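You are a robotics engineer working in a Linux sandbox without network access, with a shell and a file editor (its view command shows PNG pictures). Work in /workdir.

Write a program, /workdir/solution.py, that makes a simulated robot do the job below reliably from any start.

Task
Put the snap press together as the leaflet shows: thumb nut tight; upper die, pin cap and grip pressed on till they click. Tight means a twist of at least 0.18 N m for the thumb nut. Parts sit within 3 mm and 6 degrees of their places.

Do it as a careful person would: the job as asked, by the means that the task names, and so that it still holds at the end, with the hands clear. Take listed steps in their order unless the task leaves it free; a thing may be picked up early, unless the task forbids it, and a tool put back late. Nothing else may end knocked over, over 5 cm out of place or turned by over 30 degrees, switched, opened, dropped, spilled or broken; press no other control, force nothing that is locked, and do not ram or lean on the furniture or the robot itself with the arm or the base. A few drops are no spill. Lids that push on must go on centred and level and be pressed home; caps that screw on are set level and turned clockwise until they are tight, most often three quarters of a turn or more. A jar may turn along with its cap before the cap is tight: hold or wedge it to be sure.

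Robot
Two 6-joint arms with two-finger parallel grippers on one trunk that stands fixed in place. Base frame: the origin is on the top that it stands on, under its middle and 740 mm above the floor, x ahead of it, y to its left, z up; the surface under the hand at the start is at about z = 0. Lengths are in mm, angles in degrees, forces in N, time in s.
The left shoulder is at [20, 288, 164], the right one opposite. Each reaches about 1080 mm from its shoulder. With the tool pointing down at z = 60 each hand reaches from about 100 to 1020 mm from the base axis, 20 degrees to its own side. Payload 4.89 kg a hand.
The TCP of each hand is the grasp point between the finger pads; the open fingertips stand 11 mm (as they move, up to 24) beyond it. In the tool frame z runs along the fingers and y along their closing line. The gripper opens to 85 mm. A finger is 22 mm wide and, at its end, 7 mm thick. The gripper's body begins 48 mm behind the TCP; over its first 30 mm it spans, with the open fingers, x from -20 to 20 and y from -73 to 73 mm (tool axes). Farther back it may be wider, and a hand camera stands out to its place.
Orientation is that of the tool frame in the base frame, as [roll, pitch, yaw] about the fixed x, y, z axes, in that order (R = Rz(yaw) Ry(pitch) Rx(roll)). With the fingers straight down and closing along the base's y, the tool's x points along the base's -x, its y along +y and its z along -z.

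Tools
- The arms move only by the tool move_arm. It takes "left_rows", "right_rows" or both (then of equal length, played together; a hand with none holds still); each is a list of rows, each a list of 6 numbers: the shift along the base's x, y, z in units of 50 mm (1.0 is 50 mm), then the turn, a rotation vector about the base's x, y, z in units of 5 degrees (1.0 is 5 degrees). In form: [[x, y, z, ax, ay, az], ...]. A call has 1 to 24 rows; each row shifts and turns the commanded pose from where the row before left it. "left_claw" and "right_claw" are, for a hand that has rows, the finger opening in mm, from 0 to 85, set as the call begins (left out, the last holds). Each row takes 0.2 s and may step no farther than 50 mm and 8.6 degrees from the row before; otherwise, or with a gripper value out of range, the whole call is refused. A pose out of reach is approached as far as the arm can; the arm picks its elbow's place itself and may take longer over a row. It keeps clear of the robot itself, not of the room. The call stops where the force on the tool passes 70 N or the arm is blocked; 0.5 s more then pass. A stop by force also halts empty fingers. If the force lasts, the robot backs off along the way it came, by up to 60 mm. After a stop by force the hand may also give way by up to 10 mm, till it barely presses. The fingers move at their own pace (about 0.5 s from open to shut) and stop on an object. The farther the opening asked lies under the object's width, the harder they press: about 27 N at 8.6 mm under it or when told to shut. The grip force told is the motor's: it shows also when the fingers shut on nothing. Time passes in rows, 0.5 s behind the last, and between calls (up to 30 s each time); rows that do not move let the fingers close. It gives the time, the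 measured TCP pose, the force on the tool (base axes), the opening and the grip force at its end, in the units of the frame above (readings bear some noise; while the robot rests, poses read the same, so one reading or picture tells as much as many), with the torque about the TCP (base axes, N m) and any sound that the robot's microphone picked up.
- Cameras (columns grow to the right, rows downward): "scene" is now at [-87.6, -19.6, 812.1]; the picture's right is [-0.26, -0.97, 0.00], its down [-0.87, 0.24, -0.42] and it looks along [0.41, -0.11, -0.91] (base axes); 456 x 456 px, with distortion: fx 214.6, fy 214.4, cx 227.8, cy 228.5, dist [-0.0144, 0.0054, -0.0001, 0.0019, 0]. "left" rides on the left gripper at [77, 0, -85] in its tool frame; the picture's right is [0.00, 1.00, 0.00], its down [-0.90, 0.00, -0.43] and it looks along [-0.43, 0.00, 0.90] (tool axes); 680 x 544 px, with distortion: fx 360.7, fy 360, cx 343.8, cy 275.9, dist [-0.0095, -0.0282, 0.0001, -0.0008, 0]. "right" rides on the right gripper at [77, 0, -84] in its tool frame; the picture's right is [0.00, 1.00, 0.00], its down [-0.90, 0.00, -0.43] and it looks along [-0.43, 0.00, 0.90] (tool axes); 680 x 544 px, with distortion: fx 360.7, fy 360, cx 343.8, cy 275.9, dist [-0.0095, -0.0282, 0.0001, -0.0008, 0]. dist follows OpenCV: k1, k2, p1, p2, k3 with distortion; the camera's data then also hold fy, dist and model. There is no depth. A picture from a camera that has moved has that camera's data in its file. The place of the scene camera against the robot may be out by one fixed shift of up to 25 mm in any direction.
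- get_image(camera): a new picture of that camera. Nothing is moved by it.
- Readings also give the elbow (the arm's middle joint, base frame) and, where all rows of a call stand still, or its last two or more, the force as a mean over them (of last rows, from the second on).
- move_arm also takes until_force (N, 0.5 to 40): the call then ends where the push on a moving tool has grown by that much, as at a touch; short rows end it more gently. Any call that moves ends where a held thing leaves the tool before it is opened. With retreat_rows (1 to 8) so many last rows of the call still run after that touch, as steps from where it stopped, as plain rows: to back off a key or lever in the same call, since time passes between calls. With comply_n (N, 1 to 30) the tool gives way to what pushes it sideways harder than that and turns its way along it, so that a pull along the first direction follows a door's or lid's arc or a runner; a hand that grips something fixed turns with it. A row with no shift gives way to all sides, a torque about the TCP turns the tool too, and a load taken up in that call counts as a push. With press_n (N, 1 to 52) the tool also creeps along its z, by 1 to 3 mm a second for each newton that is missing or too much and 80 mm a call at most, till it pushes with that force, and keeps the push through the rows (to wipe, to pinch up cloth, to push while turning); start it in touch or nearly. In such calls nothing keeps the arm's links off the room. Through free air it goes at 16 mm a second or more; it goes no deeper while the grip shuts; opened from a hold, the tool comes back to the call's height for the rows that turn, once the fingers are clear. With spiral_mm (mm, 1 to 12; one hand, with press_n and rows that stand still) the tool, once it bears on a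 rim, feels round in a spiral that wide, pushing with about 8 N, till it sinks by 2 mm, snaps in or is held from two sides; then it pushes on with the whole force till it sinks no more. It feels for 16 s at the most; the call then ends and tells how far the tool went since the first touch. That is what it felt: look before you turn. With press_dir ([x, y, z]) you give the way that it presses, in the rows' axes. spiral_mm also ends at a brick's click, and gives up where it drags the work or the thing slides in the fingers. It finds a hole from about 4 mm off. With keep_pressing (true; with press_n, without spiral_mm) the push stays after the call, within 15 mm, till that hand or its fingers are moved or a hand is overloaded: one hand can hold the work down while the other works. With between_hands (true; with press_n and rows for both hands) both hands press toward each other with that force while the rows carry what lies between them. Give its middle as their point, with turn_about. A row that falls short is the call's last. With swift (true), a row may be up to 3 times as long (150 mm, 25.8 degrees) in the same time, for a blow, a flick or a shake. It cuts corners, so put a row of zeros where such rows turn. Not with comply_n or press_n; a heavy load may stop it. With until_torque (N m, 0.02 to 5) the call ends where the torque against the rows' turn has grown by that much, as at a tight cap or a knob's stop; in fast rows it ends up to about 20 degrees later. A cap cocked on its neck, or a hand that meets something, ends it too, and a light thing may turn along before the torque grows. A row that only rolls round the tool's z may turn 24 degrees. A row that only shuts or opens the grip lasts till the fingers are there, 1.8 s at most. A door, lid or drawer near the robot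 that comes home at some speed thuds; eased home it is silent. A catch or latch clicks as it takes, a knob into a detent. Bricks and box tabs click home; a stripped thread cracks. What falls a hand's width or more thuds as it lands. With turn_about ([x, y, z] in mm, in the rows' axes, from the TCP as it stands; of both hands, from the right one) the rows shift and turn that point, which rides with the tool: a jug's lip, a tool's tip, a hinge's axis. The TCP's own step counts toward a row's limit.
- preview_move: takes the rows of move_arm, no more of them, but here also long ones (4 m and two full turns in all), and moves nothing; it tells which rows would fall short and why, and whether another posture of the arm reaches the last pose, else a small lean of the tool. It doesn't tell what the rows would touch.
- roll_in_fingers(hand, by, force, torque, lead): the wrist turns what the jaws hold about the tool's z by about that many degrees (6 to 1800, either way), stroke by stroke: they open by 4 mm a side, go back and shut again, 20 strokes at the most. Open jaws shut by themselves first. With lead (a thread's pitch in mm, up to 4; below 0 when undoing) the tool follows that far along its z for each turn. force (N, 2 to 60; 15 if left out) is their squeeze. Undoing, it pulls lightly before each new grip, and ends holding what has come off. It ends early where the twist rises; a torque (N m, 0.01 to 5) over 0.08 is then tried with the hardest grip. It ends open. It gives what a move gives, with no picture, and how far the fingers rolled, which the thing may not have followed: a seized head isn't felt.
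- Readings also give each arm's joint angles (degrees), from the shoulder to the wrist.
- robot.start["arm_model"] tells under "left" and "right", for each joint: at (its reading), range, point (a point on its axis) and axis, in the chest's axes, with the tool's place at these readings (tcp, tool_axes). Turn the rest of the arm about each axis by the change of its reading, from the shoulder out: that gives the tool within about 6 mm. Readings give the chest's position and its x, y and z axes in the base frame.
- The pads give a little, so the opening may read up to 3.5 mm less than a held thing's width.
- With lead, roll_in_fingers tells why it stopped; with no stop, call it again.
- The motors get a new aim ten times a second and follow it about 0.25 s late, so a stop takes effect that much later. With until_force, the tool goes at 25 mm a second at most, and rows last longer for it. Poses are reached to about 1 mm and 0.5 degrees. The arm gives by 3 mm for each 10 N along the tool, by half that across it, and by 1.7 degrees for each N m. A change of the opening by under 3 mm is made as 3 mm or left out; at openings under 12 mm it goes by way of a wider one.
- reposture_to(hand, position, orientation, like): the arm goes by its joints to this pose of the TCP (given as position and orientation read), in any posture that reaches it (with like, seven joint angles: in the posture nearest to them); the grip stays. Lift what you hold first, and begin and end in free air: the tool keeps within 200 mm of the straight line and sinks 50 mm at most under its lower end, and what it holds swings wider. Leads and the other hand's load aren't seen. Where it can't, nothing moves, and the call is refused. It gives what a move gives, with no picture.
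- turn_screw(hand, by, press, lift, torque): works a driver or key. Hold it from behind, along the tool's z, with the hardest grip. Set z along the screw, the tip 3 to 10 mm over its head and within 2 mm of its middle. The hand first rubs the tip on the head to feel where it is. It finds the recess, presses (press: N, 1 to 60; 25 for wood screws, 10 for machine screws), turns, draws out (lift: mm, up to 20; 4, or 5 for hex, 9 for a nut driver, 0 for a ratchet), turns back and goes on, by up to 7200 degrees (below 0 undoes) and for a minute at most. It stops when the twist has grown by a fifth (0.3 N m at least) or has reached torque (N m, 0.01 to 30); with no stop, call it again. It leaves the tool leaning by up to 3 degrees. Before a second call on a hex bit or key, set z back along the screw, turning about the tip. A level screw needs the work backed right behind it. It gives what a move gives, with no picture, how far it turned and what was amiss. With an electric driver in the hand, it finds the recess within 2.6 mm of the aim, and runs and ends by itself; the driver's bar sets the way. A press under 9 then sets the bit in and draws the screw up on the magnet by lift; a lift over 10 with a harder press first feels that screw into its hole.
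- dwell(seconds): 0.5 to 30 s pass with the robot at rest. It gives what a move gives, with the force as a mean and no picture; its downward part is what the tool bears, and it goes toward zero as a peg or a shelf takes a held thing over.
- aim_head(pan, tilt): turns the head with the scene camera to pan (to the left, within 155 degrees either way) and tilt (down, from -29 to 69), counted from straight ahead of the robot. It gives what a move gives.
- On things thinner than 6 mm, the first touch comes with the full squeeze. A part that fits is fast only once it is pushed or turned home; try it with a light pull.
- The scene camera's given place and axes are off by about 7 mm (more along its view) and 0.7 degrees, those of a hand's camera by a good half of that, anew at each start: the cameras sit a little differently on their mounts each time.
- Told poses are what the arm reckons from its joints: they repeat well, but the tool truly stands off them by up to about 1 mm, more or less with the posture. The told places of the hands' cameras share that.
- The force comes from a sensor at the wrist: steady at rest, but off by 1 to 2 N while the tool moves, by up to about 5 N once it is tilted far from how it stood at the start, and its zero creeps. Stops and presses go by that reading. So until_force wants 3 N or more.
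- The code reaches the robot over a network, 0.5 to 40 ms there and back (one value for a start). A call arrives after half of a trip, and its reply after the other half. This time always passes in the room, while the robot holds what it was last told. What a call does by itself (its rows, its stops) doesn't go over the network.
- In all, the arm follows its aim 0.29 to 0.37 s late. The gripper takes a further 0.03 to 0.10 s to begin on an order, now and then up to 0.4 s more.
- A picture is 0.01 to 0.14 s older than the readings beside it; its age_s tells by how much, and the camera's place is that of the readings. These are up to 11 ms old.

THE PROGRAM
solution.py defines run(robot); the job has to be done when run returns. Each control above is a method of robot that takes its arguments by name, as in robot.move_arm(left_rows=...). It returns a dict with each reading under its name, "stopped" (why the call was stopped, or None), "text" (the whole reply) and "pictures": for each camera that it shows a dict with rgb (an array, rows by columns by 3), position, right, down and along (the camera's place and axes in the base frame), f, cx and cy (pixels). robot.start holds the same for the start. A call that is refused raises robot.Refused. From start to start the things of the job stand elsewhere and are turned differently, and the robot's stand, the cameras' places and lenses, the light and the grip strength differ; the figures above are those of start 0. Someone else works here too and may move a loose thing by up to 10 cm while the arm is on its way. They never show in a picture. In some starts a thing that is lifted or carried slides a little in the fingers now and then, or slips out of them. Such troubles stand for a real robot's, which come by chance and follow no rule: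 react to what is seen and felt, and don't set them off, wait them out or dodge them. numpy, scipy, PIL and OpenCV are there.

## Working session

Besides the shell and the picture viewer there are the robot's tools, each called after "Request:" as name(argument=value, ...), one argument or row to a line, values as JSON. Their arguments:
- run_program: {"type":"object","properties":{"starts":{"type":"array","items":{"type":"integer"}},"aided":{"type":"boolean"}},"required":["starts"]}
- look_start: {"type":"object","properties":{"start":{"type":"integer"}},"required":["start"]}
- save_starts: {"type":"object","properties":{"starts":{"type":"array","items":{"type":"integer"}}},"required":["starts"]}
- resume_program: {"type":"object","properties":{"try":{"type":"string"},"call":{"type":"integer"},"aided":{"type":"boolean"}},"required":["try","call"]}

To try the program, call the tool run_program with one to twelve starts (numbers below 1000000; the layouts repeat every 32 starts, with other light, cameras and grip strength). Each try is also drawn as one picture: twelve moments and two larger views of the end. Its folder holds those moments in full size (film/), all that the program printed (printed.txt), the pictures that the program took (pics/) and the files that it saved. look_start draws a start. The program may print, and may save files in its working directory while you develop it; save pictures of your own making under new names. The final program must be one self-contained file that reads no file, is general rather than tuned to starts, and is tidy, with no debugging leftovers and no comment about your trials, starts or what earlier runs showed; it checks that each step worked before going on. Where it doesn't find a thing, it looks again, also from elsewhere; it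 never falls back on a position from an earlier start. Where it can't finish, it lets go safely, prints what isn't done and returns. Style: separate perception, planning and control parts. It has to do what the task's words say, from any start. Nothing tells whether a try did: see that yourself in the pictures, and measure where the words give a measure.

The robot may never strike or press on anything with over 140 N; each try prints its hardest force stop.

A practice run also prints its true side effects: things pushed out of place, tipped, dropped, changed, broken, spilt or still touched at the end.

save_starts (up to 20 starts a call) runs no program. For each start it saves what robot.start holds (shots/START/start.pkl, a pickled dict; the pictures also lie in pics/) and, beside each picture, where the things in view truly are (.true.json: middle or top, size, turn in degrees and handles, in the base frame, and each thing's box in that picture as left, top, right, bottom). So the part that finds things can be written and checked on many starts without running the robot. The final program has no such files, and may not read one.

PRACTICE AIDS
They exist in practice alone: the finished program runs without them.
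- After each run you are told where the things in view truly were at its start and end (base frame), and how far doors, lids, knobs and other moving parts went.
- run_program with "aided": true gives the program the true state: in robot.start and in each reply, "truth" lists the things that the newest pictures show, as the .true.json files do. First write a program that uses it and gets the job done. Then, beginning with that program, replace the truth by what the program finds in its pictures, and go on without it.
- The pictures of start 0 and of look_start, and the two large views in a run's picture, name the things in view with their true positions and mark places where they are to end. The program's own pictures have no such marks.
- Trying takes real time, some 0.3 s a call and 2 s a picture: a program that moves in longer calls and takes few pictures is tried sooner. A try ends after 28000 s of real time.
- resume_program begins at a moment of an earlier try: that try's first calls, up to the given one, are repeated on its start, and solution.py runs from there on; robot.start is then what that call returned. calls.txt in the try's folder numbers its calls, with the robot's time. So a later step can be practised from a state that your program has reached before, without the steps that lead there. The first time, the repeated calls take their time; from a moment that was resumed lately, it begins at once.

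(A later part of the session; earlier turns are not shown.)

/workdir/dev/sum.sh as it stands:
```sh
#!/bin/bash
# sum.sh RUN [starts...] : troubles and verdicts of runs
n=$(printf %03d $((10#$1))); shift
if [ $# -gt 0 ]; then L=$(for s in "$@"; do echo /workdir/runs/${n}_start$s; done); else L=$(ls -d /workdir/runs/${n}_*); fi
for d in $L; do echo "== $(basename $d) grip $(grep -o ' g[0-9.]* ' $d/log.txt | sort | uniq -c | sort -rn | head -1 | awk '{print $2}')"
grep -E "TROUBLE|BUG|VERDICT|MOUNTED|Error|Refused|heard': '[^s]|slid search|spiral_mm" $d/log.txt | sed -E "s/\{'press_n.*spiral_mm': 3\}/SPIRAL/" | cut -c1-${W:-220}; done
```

```bash
cd /workdir; ls runs; wc -l src/*; W=260 dev/sum.sh 047 193 217
```

```text
040_start64
040_start67
040_start68
040_start70
040_start75
040_start76
040_start82
040_start85
040_start87
040_start92
040_start94
040_start95
041_start64
042_start64
043_start95
044_start102
044_start103
044_start107
044_start108
044_start109
044_start114
044_start117
044_start119
044_start124
044_start127
044_start99
045_start128
045_start130
045_start131
045_start132
045_start136
045_start137
045_start138
045_start142
045_start145
045_start157
045_start158
047_start193
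047_start197
047_start207
047_start208
047_start211
047_start212
047_start213
047_start214
047_start216
047_start217
   378 src/a_geometry.py
   276 src/b_models.py
   582 src/c_perception.py
   471 src/d_planning.py
   164 src/e_control.py
   355 src/f_workshop.py
   431 src/g_job.py
  2657 total
== 047_start193 grip g32.1
#365 t633   slid search 3s [-0.52 -0.08  0.39  0.21 -0.07 -0.  ]
#412 t713   slid search 3s [-1.1  -0.1  -0.13  0.02 -1.96  0.05]
#462 t784   slid search 4s [ 0.63  0.01 -1.1   0.13  0.04  0.  ]
#543 t956   slid search 2s [ 0.7   0.15  0.18 -0.04 -0.3  -0.09]
#667 t1139   slid search 3s [-1.77 -0.62 -1.41  0.61  0.02  0.75]
#719 t1218   slid search 2s [-1.29 -0.02 -0.95  0.03  1.15  0.03]
#818 t1403 MOUNTED 11
#819 t1403 VERDICT press [329.0, -21.0, 98.0] -90.0 {'guide': 1.0, 'b nut': 0.3, 'r die': 1.0, 'shing': 1.1, 'pring': 0.0, 'ram': 1.0, 'lever': 1.8, 't pin': 0.5, 'n cap': 0.5, ' grip': 3.6}
== 047_start217 grip g32.3
#75 t139 TROUBLE edge guide : the edge guide has been moved @ ['step', 'mount', 'fetch', 'pick'] l:[500.7 464.1 400. ] h-153 t0 camup o85.2 F[-0.1  0.1 -0.3] r:[ 355.3 -317.9   96.6] h90 t32 camdn o15.3 F[ 0.3 -1.1  0.2]
#131 t256   slid search 10s [ 2.21 -0.04  0.31 -0.15 -1.6   0.19]
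#145 t285   slid search 10s [ 1.03  0.11 -0.77 -0.39 -1.06  0.51]
#150 t321    [move_arm] SPIRAL r:p[303.2  14.5  81.8] F[ 1.9 -0.2  6. ] T[0.21 0.   0.01] o4.5 g32.3 stop= {'the right tool went since the first touch': [0.5, -2.0, -1.4]}
#152 t339    [move_arm] SPIRAL r:p[302.5  17.1  81.4] F[-3.  -2.4  8.1] T[ 0.21 -0.09  0.01] o4.5 g31.7 stop= {'the right tool went since the first touch': [-0.5, 2.5, -0.7]}
#153 t341 TROUBLE edge guide : the edge guide doesn't go in @ ['step', 'mount', 'insert'] l:[379.   29.5 141. ] h-180 t60 camdn o85.2 F[ 0.5 -0.8  3.3] r:[301.6  16.2 101.8] h-3 t25 camup o3.9 F[-5.4 -0.7 -6.9]
#164 t354 TROUBLE : the right hand is caught @ ['withdraw'] l:[386.4  29.4 154.2] h-180 t60 camdn o85.2 F[ 0.3 -1.8  2.6] r:[302.1  16.2 102.4] h-2 t25 camup o3.9 F[-4.  -0.5 -0.9]
#210 t423   slid search 9s [ 0.93 -0.15 -0.23  0.47  0.22  0.56]
#215 t447    [move_arm] SPIRAL r:p[285.6  19.9  68.3] F[-0.2 -0.6  2.3] T[ 0.13 -0.05  0.07] o3.9 g32.3 stop=stopped in row 2 (right hand): it sank and bears again, or is held from two sides; the commanded pose is now the measured one {'the right tool went sin
#217 t454    [move_arm] SPIRAL r:p[284.1  20.   68. ] F[ 0.8 -1.2  1.4] T[ 0.1  -0.07  0.01] o3.9 g31.9 stop=stopped in row 2 (right hand): it sank and bears again, or is held from two sides; the commanded pose is now the measured one {'the right tool went sin
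#218 t456 TROUBLE edge guide : the edge guide doesn't go in @ ['step', 'mount', 'insert'] l:[371.3  29.8 139.4] h180 t60 camdn o85.2 F[ 0.8 -1.   3.7] r:[284.1  19.9 101.9] h3 t32 camdn o3.9 F[-0.5 -1.  -1.1]
#289 t586 TROUBLE edge guide : the press has been moved @ ['step', 'check_press', 'track_press'] l:[288.2 103.3 399.6] h-58 t10 camdn o85.2 F[-1.2 -1.  -0.8] r:[358.2  -2.6 252. ] h140 t20 camdn o85.2 F[-0.2 -0.8  0.2]
#308 t642 TROUBLE edge guide : the edge guide has been moved @ ['step', 'mount', 'fetch', 'pick'] l:[299.8 106.1 298.7] h-60 t20 camdn o85.2 F[-1.3  0.1 -0.6] r:[ 347.6 -327.3   92.3] h91 t19 camup o15.3 F[ 0.  -0.3  0.4]
#346 t717 TROUBLE edge guide : the edge guide didn't come with the fingers @ ['step', 'mount', 'fetch', 'pick'] l:[301.9  98.7 298.5] h-60 t20 camdn o85.2 F[-1.2  1.  -1.3] r:[ 361.2 -369.5   80.9] h90 t29 camdn o38.1 F[-0.1 -0.8  0.1]
#449 t937 TROUBLE edge guide : the edge guide has been moved @ ['step', 'mount', 'fetch', 'pick'] l:[318.2 248.8 101.9] h90 t28 camdn o14.4 F[ 1.8  0.5 -1.3] r:[ 499.1 -404.5  399.8] h180 t0 camup o38.7 F[ 0.1 -0.1  0.3]
#449 t937 MOUNTED 0
#450 t937 VERDICT press [331.0, 30.0, 98.0] -89.0 {'guide': 250.1, 'b nut': 373.9, 'r die': 250.7, 'shing': 413.6, 'pring': 224.0, 'ram': 338.0, 'lever': 280.5, 't pin': 285.4, 'n cap': 487.6, ' grip': 324.8}
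```

```bash
cd /workdir; W=230 dev/sum.sh 047 197 207 208 211 212 213 214 216 | grep -v "slid search"; cat dev/sum.sh dev/seg.sh
```

```text
== 047_start197 grip g38.0
#528 t929 TROUBLE upper die : the part has slipped out of the fingers @ ['step', 'mount', 'press_home', 'brace', 'travel', 'goes', 'withdraw', 'feel', 'line', 'play', 'drive'] l:[349.6   1.9  74.7] h-161 t55 camup o13.6 F[2.4 1.6 
#810 t1367 MOUNTED 11
#811 t1367 VERDICT press [328.0, 30.0, 98.0] -90.0 {'guide': 1.0, 'b nut': 1.4, 'r die': 1.4, 'shing': 1.1, 'pring': 1.0, 'ram': 1.0, 'lever': 0.5, 't pin': 0.5, 'n cap': 0.5, ' grip': 2.0}
== 047_start207 grip g0.0
#500 t891 TROUBLE upper die : the part has slipped out of the fingers @ ['step', 'mount', 'line_up', 'travel', 'goes', 'crosses', 'follow', 'play', 'drive'] l:[204.  186.8  55.1] h30 t40 camup o85.1 F[ 0.7 -0.4  0.9] r:[366.3 133.
#570 t1064 TROUBLE upper die : the right arm stopped in row 4 (right hand): the arm was blocked (forearm on something outside); the commanded pose is now the measured one @ ['step', 'mount', 'fetch', 'pick', 'settle', 'play', 'dri
#775 t1413    [move_arm] SPIRAL r:p[286.7  54.5 185.6] F[-1.5  1.9  0.3] T[-0.15 -0.06 -0.24] o18.8 g26.0 stop=stopped in row 2 (right hand): it sank and bears again, or is held from two sides; the commanded pose is now the measur
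#943 t1717 TROUBLE lever grip : the lever grip is not to be found @ ['step', 'mount', 'fetch', 'locate'] l:[664.4 538.  107.1] h45 t40 camup o85.1 F[-0.8  0.2  0.4] r:[ 500.2 -399.8  400.3] h-180 t0 camup o85.1 F[ 0.2  0.5 -0.2]
#1018 t1831 MOUNTED 11
#1019 t1831 VERDICT press [329.0, 30.0, 98.0] -90.0 {'guide': 0.0, 'b nut': 0.3, 'r die': 1.4, 'shing': 1.1, 'pring': 1.0, 'ram': 1.4, 'lever': 0.5, 't pin': 0.5, 'n cap': 0.5, ' grip': 2.0}
== 047_start208 grip g33.9
#390 t646 TROUBLE lower die : the right arm fell short of its aim @ ['step', 'mount', 'line_up', 'measure', 'look_at', 'withdraw', 'feel', 'line', 'play', 'drive'] l:[336.5 -17.2  79.1] h120 t60 camup o18.8 F[-2.7  2.3 -0.1] r:[ 2
#935 t1625    [move_arm] SPIRAL r:p[ 334.8 -128.5  239.6] F[ 0.  -6.5  4.2] T[0.03 0.07 0.03] o23.9 g33.6 stop= {'the right tool went since the first touch': [1.0, 1.1, -1.5]}
#937 t1643    [move_arm] SPIRAL r:p[ 337.7 -127.6  239.5] F[-1.3 -6.9  3.5] T[-0.03  0.03  0.08] o23.7 g33.8 stop= {'the right tool went since the first touch': [2.8, 1.1, 0.8]}
#938 t1644 TROUBLE lever grip : the lever grip doesn't go in @ ['step', 'mount', 'press_home', 'insert'] l:[331.3 102.  175.5] h-100 t97 camup o0.0 F[ 0.4  0.3 -3.3] r:[ 337.6 -131.4  240.5] h-129 t16 camdn o23.7 F[-0.1 -0.1 -0.8]
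#984 t1732    [move_arm] SPIRAL r:p[ 334.5 -128.1  244.1] F[-0.2 -9.9  0.2] T[-0.06 -0.02  0.  ] o23.7 g33.7 stop= {'the right tool went since the first touch': [1.1, 2.0, 1.6]}
#986 t1750    [move_arm] SPIRAL r:p[ 336.6 -127.6  244.8] F[-0.6 -7.9  1.9] T[0.   0.05 0.04] o23.7 g34.4 stop= {'the right tool went since the first touch': [2.3, 0.5, 0.3]}
#987 t1751 TROUBLE lever grip : the lever grip doesn't go in @ ['step', 'mount', 'press_home', 'insert'] l:[331.4 102.2 175.2] h-100 t97 camup o0.0 F[ 0.8 -0.3 -3.4] r:[ 337.5 -128.6  246. ] h-152 t10 camdn o23.7 F[-0.6 -1.5 -0.7]
#1038 t1823 MOUNTED 11
#1039 t1823 VERDICT press [329.0, 31.0, 98.0] -90.0 {'guide': 0.0, 'b nut': 0.3, 'r die': 1.0, 'shing': 1.5, 'pring': 1.4, 'ram': 1.0, 'lever': 0.5, 't pin': 0.5, 'n cap': 0.5, ' grip': 0.0}
== 047_start211 grip g26.1
#146 t274    [move_arm] SPIRAL l:p[258.2  33.3  68.9] F[9.7 8.8 6. ] T[ 0.08 -0.16 -0.02] o26.4 g25.7 stop= {'the left tool went since the first touch': [0.2, 0.5, -0.6]}
#520 t983 TROUBLE upper die : the part has slipped out of the fingers @ ['step', 'mount', 'line_up', 'travel', 'goes', 'crosses', 'follow', 'play', 'drive'] l:[204.7 197.4  56.1] h30 t40 camup o85.2 F[-0.8  0.9  0.9] r:[334.7 246.
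#580 t1142    [move_arm] SPIRAL r:p[310.5 -12.1  84.6] F[-0.6  3.6 -9.9] T[-0.22 -0.28 -0.41] o13.6 g25.4 stop= {'the right tool went since the first touch': [2.1, 1.2, 2.4]}
#595 t1162 TROUBLE upper die : the upper die doesn't click @ ['step', 'mount', 'press_home'] l:[331.2  -6.7 202.2] h142 t1 camup o0.0 F[-0.6  1.   0.3] r:[310.  -11.7  79.4] h20 t54 camdn o13.6 F[-0.4  4.4  2.6]
#609 t1186 TROUBLE upper die : the part has slipped out of the fingers @ ['step', 'mount', 'line_up', 'feel', 'line', 'play', 'drive'] l:[313.9  51.2 311.9] h-30 t5 camdn o85.2 F[-0.7  0.8  0.1] r:[393.6 -27.5  76. ] h111 t56 camd
#862 t1602 TROUBLE pivot pin : the pivot pin can't be lined up as it is held @ ['step', 'mount', 'line_up'] l:[323.   -9.  212.9] h120 t45 camup o85.2 F[-3.1  2.7  3.8] r:[242.5  54.  187. ] h33 t57 camdn o18.8 F[-0.2  3.6 -1.7]
#914 t1697 TROUBLE pivot pin : the part has slipped out of the fingers @ ['step', 'mount', 'fetch', 'lay_down', 'travel', 'goes', 'crosses', 'follow', 'play', 'drive'] l:[467.  119.5 239.4] h-150 t50 camup o85.2 F[-2.7  1.4  3. ] 
#1111 t2021 MOUNTED 11
#1112 t2021 VERDICT press [329.0, 30.0, 98.0] -90.0 {'guide': 0.0, 'b nut': 1.0, 'r die': 2.2, 'shing': 1.5, 'pring': 1.4, 'ram': 2.2, 'lever': 0.5, 't pin': 1.1, 'n cap': 0.5, ' grip': 1.4}
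== 047_start212 grip g29.0
#435 t796 TROUBLE return spring : the return spring can't be lined up as it is held @ ['step', 'mount', 'line_up'] l:[337.3  -8.2 185.8] h153 t20 camup o20.4 F[ 1.  -1.1  0.1] r:[254.1 -25.5 189.9] h15 t45 camup o85.1 F[ 0.6 -1.1 
#491 t894 TROUBLE return spring : the return spring can't be lined up as it is held @ ['step', 'mount', 'line_up'] l:[332.4  -6.5 186.9] h150 t8 camup o20.4 F[ 1.4 -0.7  0.2] r:[388.7 -65.4 168.5] h135 t60 camup o85.1 F[ 1.4 -1.5 
#890 t1565 MOUNTED 11
#891 t1565 VERDICT press [328.0, 30.0, 98.0] -90.0 {'guide': 1.0, 'b nut': 0.3, 'r die': 0.0, 'shing': 0.4, 'pring': 0.0, 'ram': 0.0, 'lever': 1.5, 't pin': 1.1, 'n cap': 1.1, ' grip': 0.0}
== 047_start213 grip g35.9
#110 t210 TROUBLE thumb nut : the thumb nut has been moved @ ['step', 'mount', 'fetch', 'pick'] l:[300.7 229.4  64.8] h-91 t17 camup o39.2 F[0.6 1.3 0.8] r:[ 269.6 -128.   110.2] h-0 t30 camdn o12.0 F[ 0.4  0.2 -1.5]
#812 t1473    [move_arm] SPIRAL r:p[369.6 -84.7 187.2] F[ 0.8 -1.8 -3.4] T[ 0.02  0.01 -0.33] o19.6 g35.9 stop=stopped in row 2 (right hand): it sank and bears again, or is held from two sides; the commanded pose is now the measur
#898 t1599 MOUNTED 11
#899 t1599 VERDICT press [329.0, -120.0, 98.0] -90.0 {'guide': 0.0, 'b nut': 0.3, 'r die': 0.0, 'shing': 0.4, 'pring': 1.0, 'ram': 0.0, 'lever': 1.8, 't pin': 0.5, 'n cap': 0.5, ' grip': 3.0}
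== 047_start214 grip g23.9
#152 t273    [move_arm] SPIRAL l:p[256.4  29.3  68.9] F[ 1.5 -0.1 -0.1] T[0.04 0.06 0.05] o26.9 g23.9 stop=stopped in row 2 (left hand): it sank and bears again, or is held from two sides; the commanded pose is now the measured on
#428 t778 TROUBLE return spring : the part has slipped out of the fingers @ ['step', 'mount', 'fetch', 'pick', 'feel', 'line', 'play', 'drive'] l:[322.5 278.2  69.3] h-125 t10 camdn o0.0 F[0.2 0.1 0. ] r:[389.9 -64.5 164.3] h135 t
#617 t1115 TROUBLE upper die : the left arm finds no free way @ ['step', 'mount', 'line_up', 'travel', 'travel'] l:[281.9 224.8  66.4] h45 t36 camup o13.7 F[ 2.1 -0.8 -2.5] r:[ 499.9 -398.8  400.6] h135 t1 camup o84.8 F[ 0.7 -0.2 
#625 t1124 TROUBLE upper die : the left arm finds no free way @ ['step', 'mount', 'line_up', 'travel', 'travel'] l:[281.9 224.8  66.4] h45 t36 camup o13.7 F[ 2.  -0.9 -2.1] r:[ 500.2 -398.1  399.4] h108 t0 camup o84.8 F[0.2 0.3 0.
#972 t1700 MOUNTED 11
#973 t1700 VERDICT press [328.0, 30.0, 98.0] -90.0 {'guide': 1.0, 'b nut': 0.3, 'r die': 2.2, 'shing': 1.1, 'pring': 2.0, 'ram': 2.0, 'lever': 1.5, 't pin': 1.1, 'n cap': 1.1, ' grip': 1.0}
== 047_start216 grip g39.9
#152 t276    [move_arm] SPIRAL l:p[256.9 -67.   68.5] F[0.1 0.6 1.7] T[-0.02  0.07  0.04] o28.0 g39.4 stop=stopped in row 2 (left hand): it sank and bears again, or is held from two sides; the commanded pose is now the measured on
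#810 t1388 MOUNTED 11
#811 t1388 VERDICT press [328.0, -70.0, 98.0] -90.0 {'guide': 0.0, 'b nut': 0.3, 'r die': 1.0, 'shing': 1.1, 'pring': 1.0, 'ram': 1.0, 'lever': 0.5, 't pin': 0.5, 'n cap': 0.5, ' grip': 1.0}
#!/bin/bash
# sum.sh RUN [starts...] : troubles and verdicts of runs
n=$(printf %03d $((10#$1))); shift
if [ $# -gt 0 ]; then L=$(for s in "$@"; do echo /workdir/runs/${n}_start$s; done); else L=$(ls -d /workdir/runs/${n}_*); fi
for d in $L; do echo "== $(basename $d) grip $(grep -o ' g[0-9.]* ' $d/log.txt | sort | uniq -c | sort -rn | head -1 | awk '{print $2}')"
grep -E "TROUBLE|BUG|VERDICT|MOUNTED|Error|Refused|heard': '[^s]|slid search|spiral_mm" $d/log.txt | sed -E "s/\{'press_n.*spiral_mm': 3\}/SPIRAL/" | cut -c1-${W:-220}; done
#!/bin/bash
# seg.sh RUN START FROM TO
awk -v a=$3 -v b=$4 '/^#[0-9]+ /{n=substr($1,2)+0} n>=a && n<=b' /workdir/runs/$(printf %03d $((10#$1)))_start$2/log.txt | sed -E "s/; the commanded pose is now the measured one//; s/ +/ /g" | cut -c1-${W:-260}
```

```bash
cd /workdir; cat src/g_job.py
```

```text
ATTEMPTS = 9
SEEN_WELL = 0.3
TIGHT, FIRM = 0.24, 0.42
SEAT_PLAY = 3.5
SEAT_PLAYS = {"thumb nut": 1.2, "return spring": 2.5}


class Assembly:
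    """The steps of the leaflet.

    stance is the tool pose that was last tried.  When a step keeps failing,
    the room that the camera took there is shunned, so that the plan changes.
    When there is no plan, daring tells how much closer the hands may come to things.
    """

    def __init__(self, shop):
        self.shop = shop
        self.clicked = set()
        self.stance, self.shunned, self.daring = SAME, Solids(), 0
        self.taken_at = {}

    # --- Places

    def braces(self, helper, name, place, obstacles):
        back, point = BACKS[name]
        return braces(helper.side, carry(self.shop.things[back].pose, point), -place.way, obstacles)

    def place_of(self, name):
        """Where a part is to be let go; for the nut that is the start of the thread."""
        shop, part = self.shop, PARTS[name]
        seat = part.seat @ shift(0, 0, THREAD_LENGTH * (name == "thumb nut"))
        place = Place(shop.things[part.host], seat, seat[:3, 2] * part.lead)
        if name not in BACKS:
            return place
        return replace(place, helpers={
            shop.other(helper).side: arm_solids(helper.side, brace, 0).moved(SAME, -14)
            for helper in shop.hands.values()
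            for brace in itertools.islice(self.braces(helper, name, place, shop.obstacles()), 1)})

    def obstacles(self, hand, thing):
        return self.shop.lasting_obstacles(hand, thing).moved(SAME, self.daring) + self.shunned

    def suited(self, hand, place):
        """A place as turned to suit the way the load is held, or None if there is no such turn."""
        obstacles = self.obstacles(hand, hand.load).moved(SAME, 1)
        setting = plan_seat(hand.load.name, hand.side, hand.handle, hand.held, place, obstacles)
        return setting and setting[1]

    def next_move(self, thing, place):
        shop = self.shop
        near = shop.nearest_hand(thing.centre)
        obstacles = {hand.side: self.obstacles(hand, thing) for hand in (near, shop.other(near))}
        if move := plan_move(thing, place, shop.stopovers(thing), obstacles):
            return move
        if len(self.shunned.rows):
            self.shunned = Solids()
        elif self.daring < 2:
            self.daring += 1
        else:
            raise Trouble(f"there is no way to take the {thing.name}")
        return self.next_move(thing, place)

    def sits(self, name, place):
        thing = self.shop.things[name]
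        if name == "thumb nut" and thing.is_near(place.pose @ shift(0, 0, -THREAD_LENGTH * 0.7), 3, 6):
            return True
        return self.is_at(thing, place.pose) and (name not in BACKS or name in self.clicked)

    def is_at(self, thing, pose):
        """What has clicked is home on its host, and may have swung with it."""
        return thing.is_near(pose, *((8, 10) if thing.name in self.clicked else (3, 6)))

    # --- Taking parts and letting them go

    def pick(self, hand, thing, handle, grasp, views, lift):
        shop = self.shop
        self.stance = thing.pose @ grasp
        shop.travel(hand, thing.pose @ grasp, handle.width + PICK_PLAY)
        for _ in range(2):
            views.append(shop.look(hand))
            if not follow_up(thing, views, shop.known):
                raise Trouble(f"the {thing.name} has been moved")
            hand.creep(thing.pose @ grasp)
            hand.settle(thing.pose @ grasp)
        hand.grip()
        if thing.name not in self.taken_at or thing.centre[2] < PLATE_TOP:
            self.taken_at[thing.name] = hand.pose
        hand.load, hand.handle = thing, handle
        hand.held = as_gripped(thing.model, handle, inverse(hand.pose) @ thing.pose)
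        if not hand.holds or hand.feel(shift(*lift) @ hand.pose, 12):
            self.release(hand)
            raise Trouble(f"the {thing.name} didn't come with the fingers")

    def release(self, hand):
        thing = hand.load
        thing.pose = hand.pose @ hand.held
        hand.load = None
        hand.rest(1, claw=max(hand.opening, hand.handle.width) + RELEASE_PLAY)
        self.shop.withdraw(hand)

    def lay_down(self, hand, spots=()):
        """Puts the load down at the first of these places, or of any others, that suits the way it is held.

        Failing that, the hand feels its way back down to where it took the load.
        """
        shop = self.shop
        origin = Place(shop.press, shop.on_press(self.taken_at[hand.load.name] @ hand.held), 70 * UP)
        spots = itertools.chain(spots, shop.stopovers(hand.load))
        spot = next(filter(None, (self.suited(hand, spot) for spot in spots)), origin)
        self.stance = hand.carrying(spot.poised)
        shop.travel(hand, self.stance)
        self.slide(hand, spot, 4)
        self.release(hand)

    def fetch(self, name, place):
        """Gives a hand that holds a part in a way that suits its place, or None if the part sits there already."""
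        shop = self.shop
        for _ in range(5):
            for hand in shop.hands.values():
                if hand.load and hand.load.name == name and self.suited(hand, place):
                    return hand
                if hand.load:
                    self.lay_down(hand)
            views, thing = shop.locate(name), shop.things[name]
            if name == "return spring" and thing.pose[2, 2] < -0.3:
                thing.pose = thing.about_centre(turn(180, 0, 0)).pose
            if self.sits(name, place):
                return None
            side, handle, grasp, goal = self.next_move(thing, place)
            self.pick(shop.hands[side], thing, handle, grasp, views, place.way_back(thing))
            if goal is not place:
                self.lay_down(shop.hands[side], [goal])
        raise Trouble(f"the {name} can't be taken in a way that suits its place")

    # --- Lining up

    def gauge(self, hand, place, views):
        """Measures how the load sits in the fingers, and where its host is, most of all where they are to meet."""
        shop, thing, host, known = self.shop, hand.load, place.host, self.shop.known
        shop.track_press(views, shop.other(hand))
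        pinch = hand.pose @ shift(0, 0, fingertip(hand.opening) - 8)
        thing.pose = slid(thing, pinch, views, known)
        press, mate = shop.press.at(shop.press.pose), host.at(host.pose)
        seen = sightings(press, views, known) + sightings(thing, views, known)
        freedoms = [(thing, IN_FINGERS, pinch), (press, (1, 1, 0.5, 0.05, 0.05, 0.5))]
        if host is not shop.press:
            seen += sightings(mate, views, known)
            freedoms.append((mate, (0.7, 0.7, 0.7, 1.5, 1.5, 0 if host.model.is_round else 1.5), host.pose))
        fit(seen, freedoms + [(view, BETWEEN_ARMS) for view in views[1:]], (10, 6, 4, 3, 2, 2), place.poised[:3, 3])
        if sharpness(sightings(thing, views, known)) > SEEN_WELL:
            hand.held = inverse(hand.pose) @ thing.pose
            shop.move_press(press.pose)
            if host is not shop.press:
                host.pose = mate.pose

    def measure(self, hand, place):
        """Has both hands look at the load by its place."""
        shop, thing = self.shop, hand.load
        views = [shop.look(hand)]
        at_seat = arm_solids(hand.side, hand.carrying(place.pose), hand.opening + RELEASE_PLAY)
        eyes = [thing.centre + hand.pose[:3, :3] @ way for way in ((1, 0, 0), (1, 0, 1), (0, 0, 1), (1, 0, -1))]
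        for _ in range(2):
            views += shop.look_at(shop.other(hand), thing, eyes, (170, 210, 260), (75, 60, 45, 30), at_seat)
            eyes = [views[-1].eye]
        self.gauge(hand, place, views)

    def line_up(self, hand, place):
        """Brings the load before its place and measures it there; gives the place as turned to suit the grasp."""
        for _ in range(3):
            turned = self.suited(hand, place)
            if turned is None:
                break
            self.stance = hand.carrying(turned.poised)
            self.shop.travel(hand, hand.carrying(turned.poised))
            if hand.feel(hand.carrying(turned.poised)):
                hand.line(shift(*-8 * turned.way) @ hand.pose, 4)
            self.measure(hand, turned)
            if hand.load.at(hand.pose @ hand.held).is_near(turned.poised, 5, 5):
                hand.settle(hand.carrying(turned.poised))
                return turned
        raise Trouble(f"the {hand.load.name} can't be lined up as it is held")

    # --- Putting parts in

    def depth_left(self, hand, place):
        return (place.pose - hand.pose @ hand.held)[:3, 3] @ place.way

    def slide(self, hand, place, force=6):
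        """Moves the load along its way in till it meets something; gives how far it is from the seat."""
        hand.line(shift(*2.5 * place.way) @ hand.carrying(place.pose), 2.5, until_force=force)
        return self.depth_left(hand, place)

    def back_off(self, hand, place):
        """Draws the load back the way it went in; tells whether it came."""
        hand.aim = start = hand.pose
        stuck = hand.feel(shift(*(self.depth_left(hand, place) - np.linalg.norm(place.entry)) * place.way) @ start)
        if stuck:
            hand.line(start, 5)
        return not stuck

    def insert(self, hand, place):
        """Slides the load up to its seat; where it catches, it feels round for the way in."""
        for _ in range(4):
            caught = self.slide(hand, place)
            if caught < SEAT_PLAYS.get(hand.load.name, SEAT_PLAY):
                return
            hand.play([hand.aim] * 2, press_n=8, press_dir=place.way.tolist(), spiral_mm=3)
            left = self.depth_left(hand, place)
            if left > caught - 1.2:
                break
            place = place.at(shift(*left * place.way) @ hand.pose @ hand.held)
        if left > SEAT_PLAY:
            raise Trouble(f"the {hand.load.name} doesn't go in")

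    def insert_lever(self, hand, place):
        """Lowers the lever into the fork; where it catches on a cheek, it tries a little to the side."""
        for aside in (0, 0.6, -0.6, 0, 1.1, -1.1, 1.6, -1.6, 2.1, -2.1):
            tried = place.at(place.pose @ shift(aside, 0, 0))
            hand.settle(hand.carrying(tried.poised))
            if self.slide(hand, tried, 4) < SEAT_PLAY:
                return
        raise Trouble("the press lever doesn't go in")

    def brace(self, hand, place):
        """Sets the other hand's shut fingertips behind what takes this one's load."""
        shop, helper = self.shop, self.shop.other(hand)
        obstacles = shop.space(helper).obstacles + arm_solids(hand.side, hand.carrying(place.pose), hand.opening)
        brace = next(self.braces(helper, hand.load.name, place, obstacles), None)
        if brace is None:
            raise Trouble(f"there is no room for both hands at the {hand.load.name}")
        poised = hand.aim
        helper.rest(1, claw=0)
        shop.travel(helper, brace)
        helper.creep(brace)
        if not np.allclose(hand.aim, poised):
            shop.travel(hand, poised, give_way=False)
            hand.creep(poised)
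        if not helper.line(shift(*-(BRACE_LEAD + 9) * place.way) @ brace, 1.5, until_force=3):
            raise Trouble(f"the {helper.side} hand has missed the {BACKS[hand.load.name][0]}")

    def press_home(self, hand, place):
        """Pushes the load on against the other hand till it clicks."""
        self.brace(hand, place)
        helper, way = self.shop.other(hand), place.way
        stay, free, clicks = helper.pose, hand.force, hand.clicks
        self.insert(hand, place)
        while hand.clicks == clicks and (free - hand.force) @ way < 36 and self.depth_left(hand, place) > -5:
            yielded = (helper.pose - stay)[:3, 3] @ way
            drive({hand: [shift(*way) @ hand.aim] * 3, helper: [shift(*-(0.5 + yielded) * way) @ helper.aim] * 3})
        if hand.clicks > clicks:
            self.clicked.add(hand.load.name)
        drive({hand: [hand.pose] * 2, helper: [shift(*share * way) @ stay for share in (0, 3)]})
        if hand.load.name not in self.clicked:
            raise Trouble(f"the {hand.load.name} doesn't click")

    def straighten(self, hand, lever):
        """Swings the lever, by the grip on it, into the middle of the play that it has in the fork."""
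        pivot = self.shop.press.pose @ PARTS[lever.name].seat
        x, y, _ = carry(inverse(pivot) @ hand.pose @ hand.held, hand.load.model.centre)
        hand.feel(pivot @ turn(0, 0, -math.degrees(math.atan2(x, -y))) @ inverse(pivot) @ hand.pose)
        lever.pose = pivot

    def inspect(self, name, pose):
        """Makes sure, from two sides or more, that a part which was let go has this pose."""
        shop, thing = self.shop, self.shop.things[name]
        views, believed, on_press = [shop.look(hand) for hand in shop.hands.values()], thing.pose, shop.on_press(pose)
        for hand in (*shop.hands.values(), *shop.hands.values(), None):
            thing.pose, press = believed, shop.press.at(shop.press.pose)
            freedoms = [(thing, (2, 2, 2, 1.5, 1.5, 0 if thing.model.is_round else 1.5)), (press, (2, 2, 0, 0, 0, 1))]
            fit(sightings(thing, views, shop.known) + sightings(press, views, shop.known),
                freedoms + [(view, BETWEEN_ARMS) for view in views], (6, 4, 3, 2))
            sights = [view.eye - thing.centre for view in views
                      if sharpness(sightings(thing, [view], shop.known)) > SEEN_WELL]
            if (any(20 < angle_between(*pair) < 160 for pair in itertools.combinations(sights, 2))
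                    and self.is_at(thing, press.pose @ on_press)):
                shop.move_press(press.pose, but=name)
                return
            if hand:
                views += shop.look_at(hand, thing, [view.eye for view in views], tilts=(70, 50, 30))
        raise Trouble(f"the {name} doesn't sit at its place")

    def mount(self, name):
        """Puts a part on the press."""
        place = self.place_of(name)
        hand = self.fetch(name, place)
        if hand is None:
            return
        place = self.line_up(hand, place)
        put_in = self.press_home if name in BACKS else self.insert_lever if name == "press lever" else self.insert
        try:
            put_in(hand, place)
        except Trouble:
            if name in self.clicked or not hand.holds or not self.back_off(hand, place):
                self.release(hand)
            raise
        if name == "lever grip":
            self.straighten(hand, place.host)
        self.release(hand)
        self.shop.withdraw(self.shop.other(hand))
        self.inspect(name, place.pose)

    # --- The thumb nut

    def stroke(self, hand, poses, twist):
        """Turns the nut through these poses and goes back.

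        Gives the angle after which the twist was reached or the nut stood tight (infinite if neither),
        and how far aside the nut seems to be from where it was taken to be.
        """
        free = hand.force
        hand.grip()
        if abs(hand.opening - KNURL.width) > 3.5:
            hand.rest(1, claw=KNURL.width + RELEASE_PLAY)
            raise Trouble("the fingers missed the thumb nut")
        push = hand.force - free
        reached = hand.play(poses[1:], until_torque=twist)
        push, borne = push + hand.force, hand.twist
        hand.rest(1, claw=KNURL.width + RELEASE_PLAY)
        push, borne = push - hand.force, borne - hand.twist
        got_to = np.argmin([angle_between(pose[:3, 1], hand.pose[:3, 1]) for pose in poses])
        hand.play(poses[got_to::-1])
        angle = got_to * angle_between(poses[0][:3, 1], poses[1][:3, 1])
        return angle if reached or abs(borne) > TIGHT else math.inf, push * (0.06, 0.06, 0)

    def tighten(self, name):
        """Screws the nut down till it resists from the start of a stroke, then firmly home."""
        shop = self.shop
        nut, seat = shop.things[name], shop.press.pose @ PARTS[name].seat
        hand, poses = max(((hand, plan_stroke(hand.side, seat, self.obstacles(hand, nut)))
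                           for hand in shop.hands.values()), key=lambda plan: len(plan[1]))
        if len(poses) < 7:
            self.shunned = Solids()
            raise Trouble(f"there is no room to turn the {name}")
        self.stance = poses[0]
        shop.travel(hand, poses[0], KNURL.width + RELEASE_PLAY)
        hand.creep(poses[0])
        resisted = 0
        for _ in range(4000 // (STROKE_STEP * (len(poses) - 1))):
            angle, aside = self.stroke(hand, poses, TIGHT)
            poses = [shift(*aside) @ pose for pose in poses]
            hand.play(poses[:1])
            resisted = resisted + 1 if angle < 40 else max(resisted - 1, 0)
            slow = [between(a, b, share / 4) for a, b in zip(poses[:6], poses[1:]) for share in range(4)]
            if angle < 40 and self.stroke(hand, slow, FIRM)[0] < math.inf or resisted == 5:
                nut.pose = seat
                shop.withdraw(hand)
                self.inspect(name, seat)
                return
        raise Trouble(f"the {name} doesn't get tight")

    # --- The whole

    def recover(self):
        """Brings both hands into free air; they open on what they have lost or what holds fast."""
        for hand in self.shop.hands.values():
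            hand.relax()
            if hand.load and not (hand.holds and attempt(self.shop.withdraw, hand)):
                self.release(hand)
            self.shop.withdraw(hand)

    def empty_hands(self):
        self.recover()
        for hand in self.shop.hands.values():
            if hand.load:
                self.lay_down(hand)

    def review(self):
        """Takes a fresh look at the bench, and strikes the last parts off the list if they no longer sit."""
        shop = self.shop
        self.empty_hands()
        shop.look_round()
        for name in shop.mounted[::-1]:
            try:
                self.inspect(name, shop.things[name].pose)
                return
            except Trouble:
                shop.mounted.remove(name)

    def step(self, name, failures):
        """Does a step of the leaflet that has failed so many times before."""
        if failures:
            self.recover()
            self.shop.check_press()
        self.daring = 0
        if failures < 2:
            self.shunned = Solids()
        else:
            self.shunned += Box((70, 110), (-22, 22), (-125, -80), frame=self.stance).solid
        self.mount(name)
        if name == "thumb nut":
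            self.tighten(name)
        self.shop.mounted.append(name)

    def assemble(self):
        """Follows the leaflet till it is done or a step keeps failing."""
        failures = collections.Counter()
        for name in iter(self.shop.next_part, None):
            if failures[name] == ATTEMPTS:
                return
            if not attempt(self.step, name, failures[name]):
                failures[name] += 1
                if failures[name] in (3, 6):
                    attempt(self.review)

    def stand_clear(self):
        """Puts down what is still held, and takes the hands away from the press."""
        attempt(self.empty_hands)
        for hand in self.shop.hands.values():
            attempt(self.shop.park, hand)


def attempt(action, *arguments):
    """Tells whether an action went through; if not, prints why."""
    try:
        action(*arguments)
        return True
    except Exception as trouble:
        print(f"Trouble: {trouble}.")
        return False


def run(robot):
    shop = Workshop(robot)
    job = Assembly(shop)
    if any(attempt(shop.survey) for _ in range(3)):
        job.assemble()
        job.stand_clear()
    left = [name for name in PARTS if name not in shop.mounted]
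    print("Not done: " + ", ".join(left) + "." if left else "The snap press is put together.")
```

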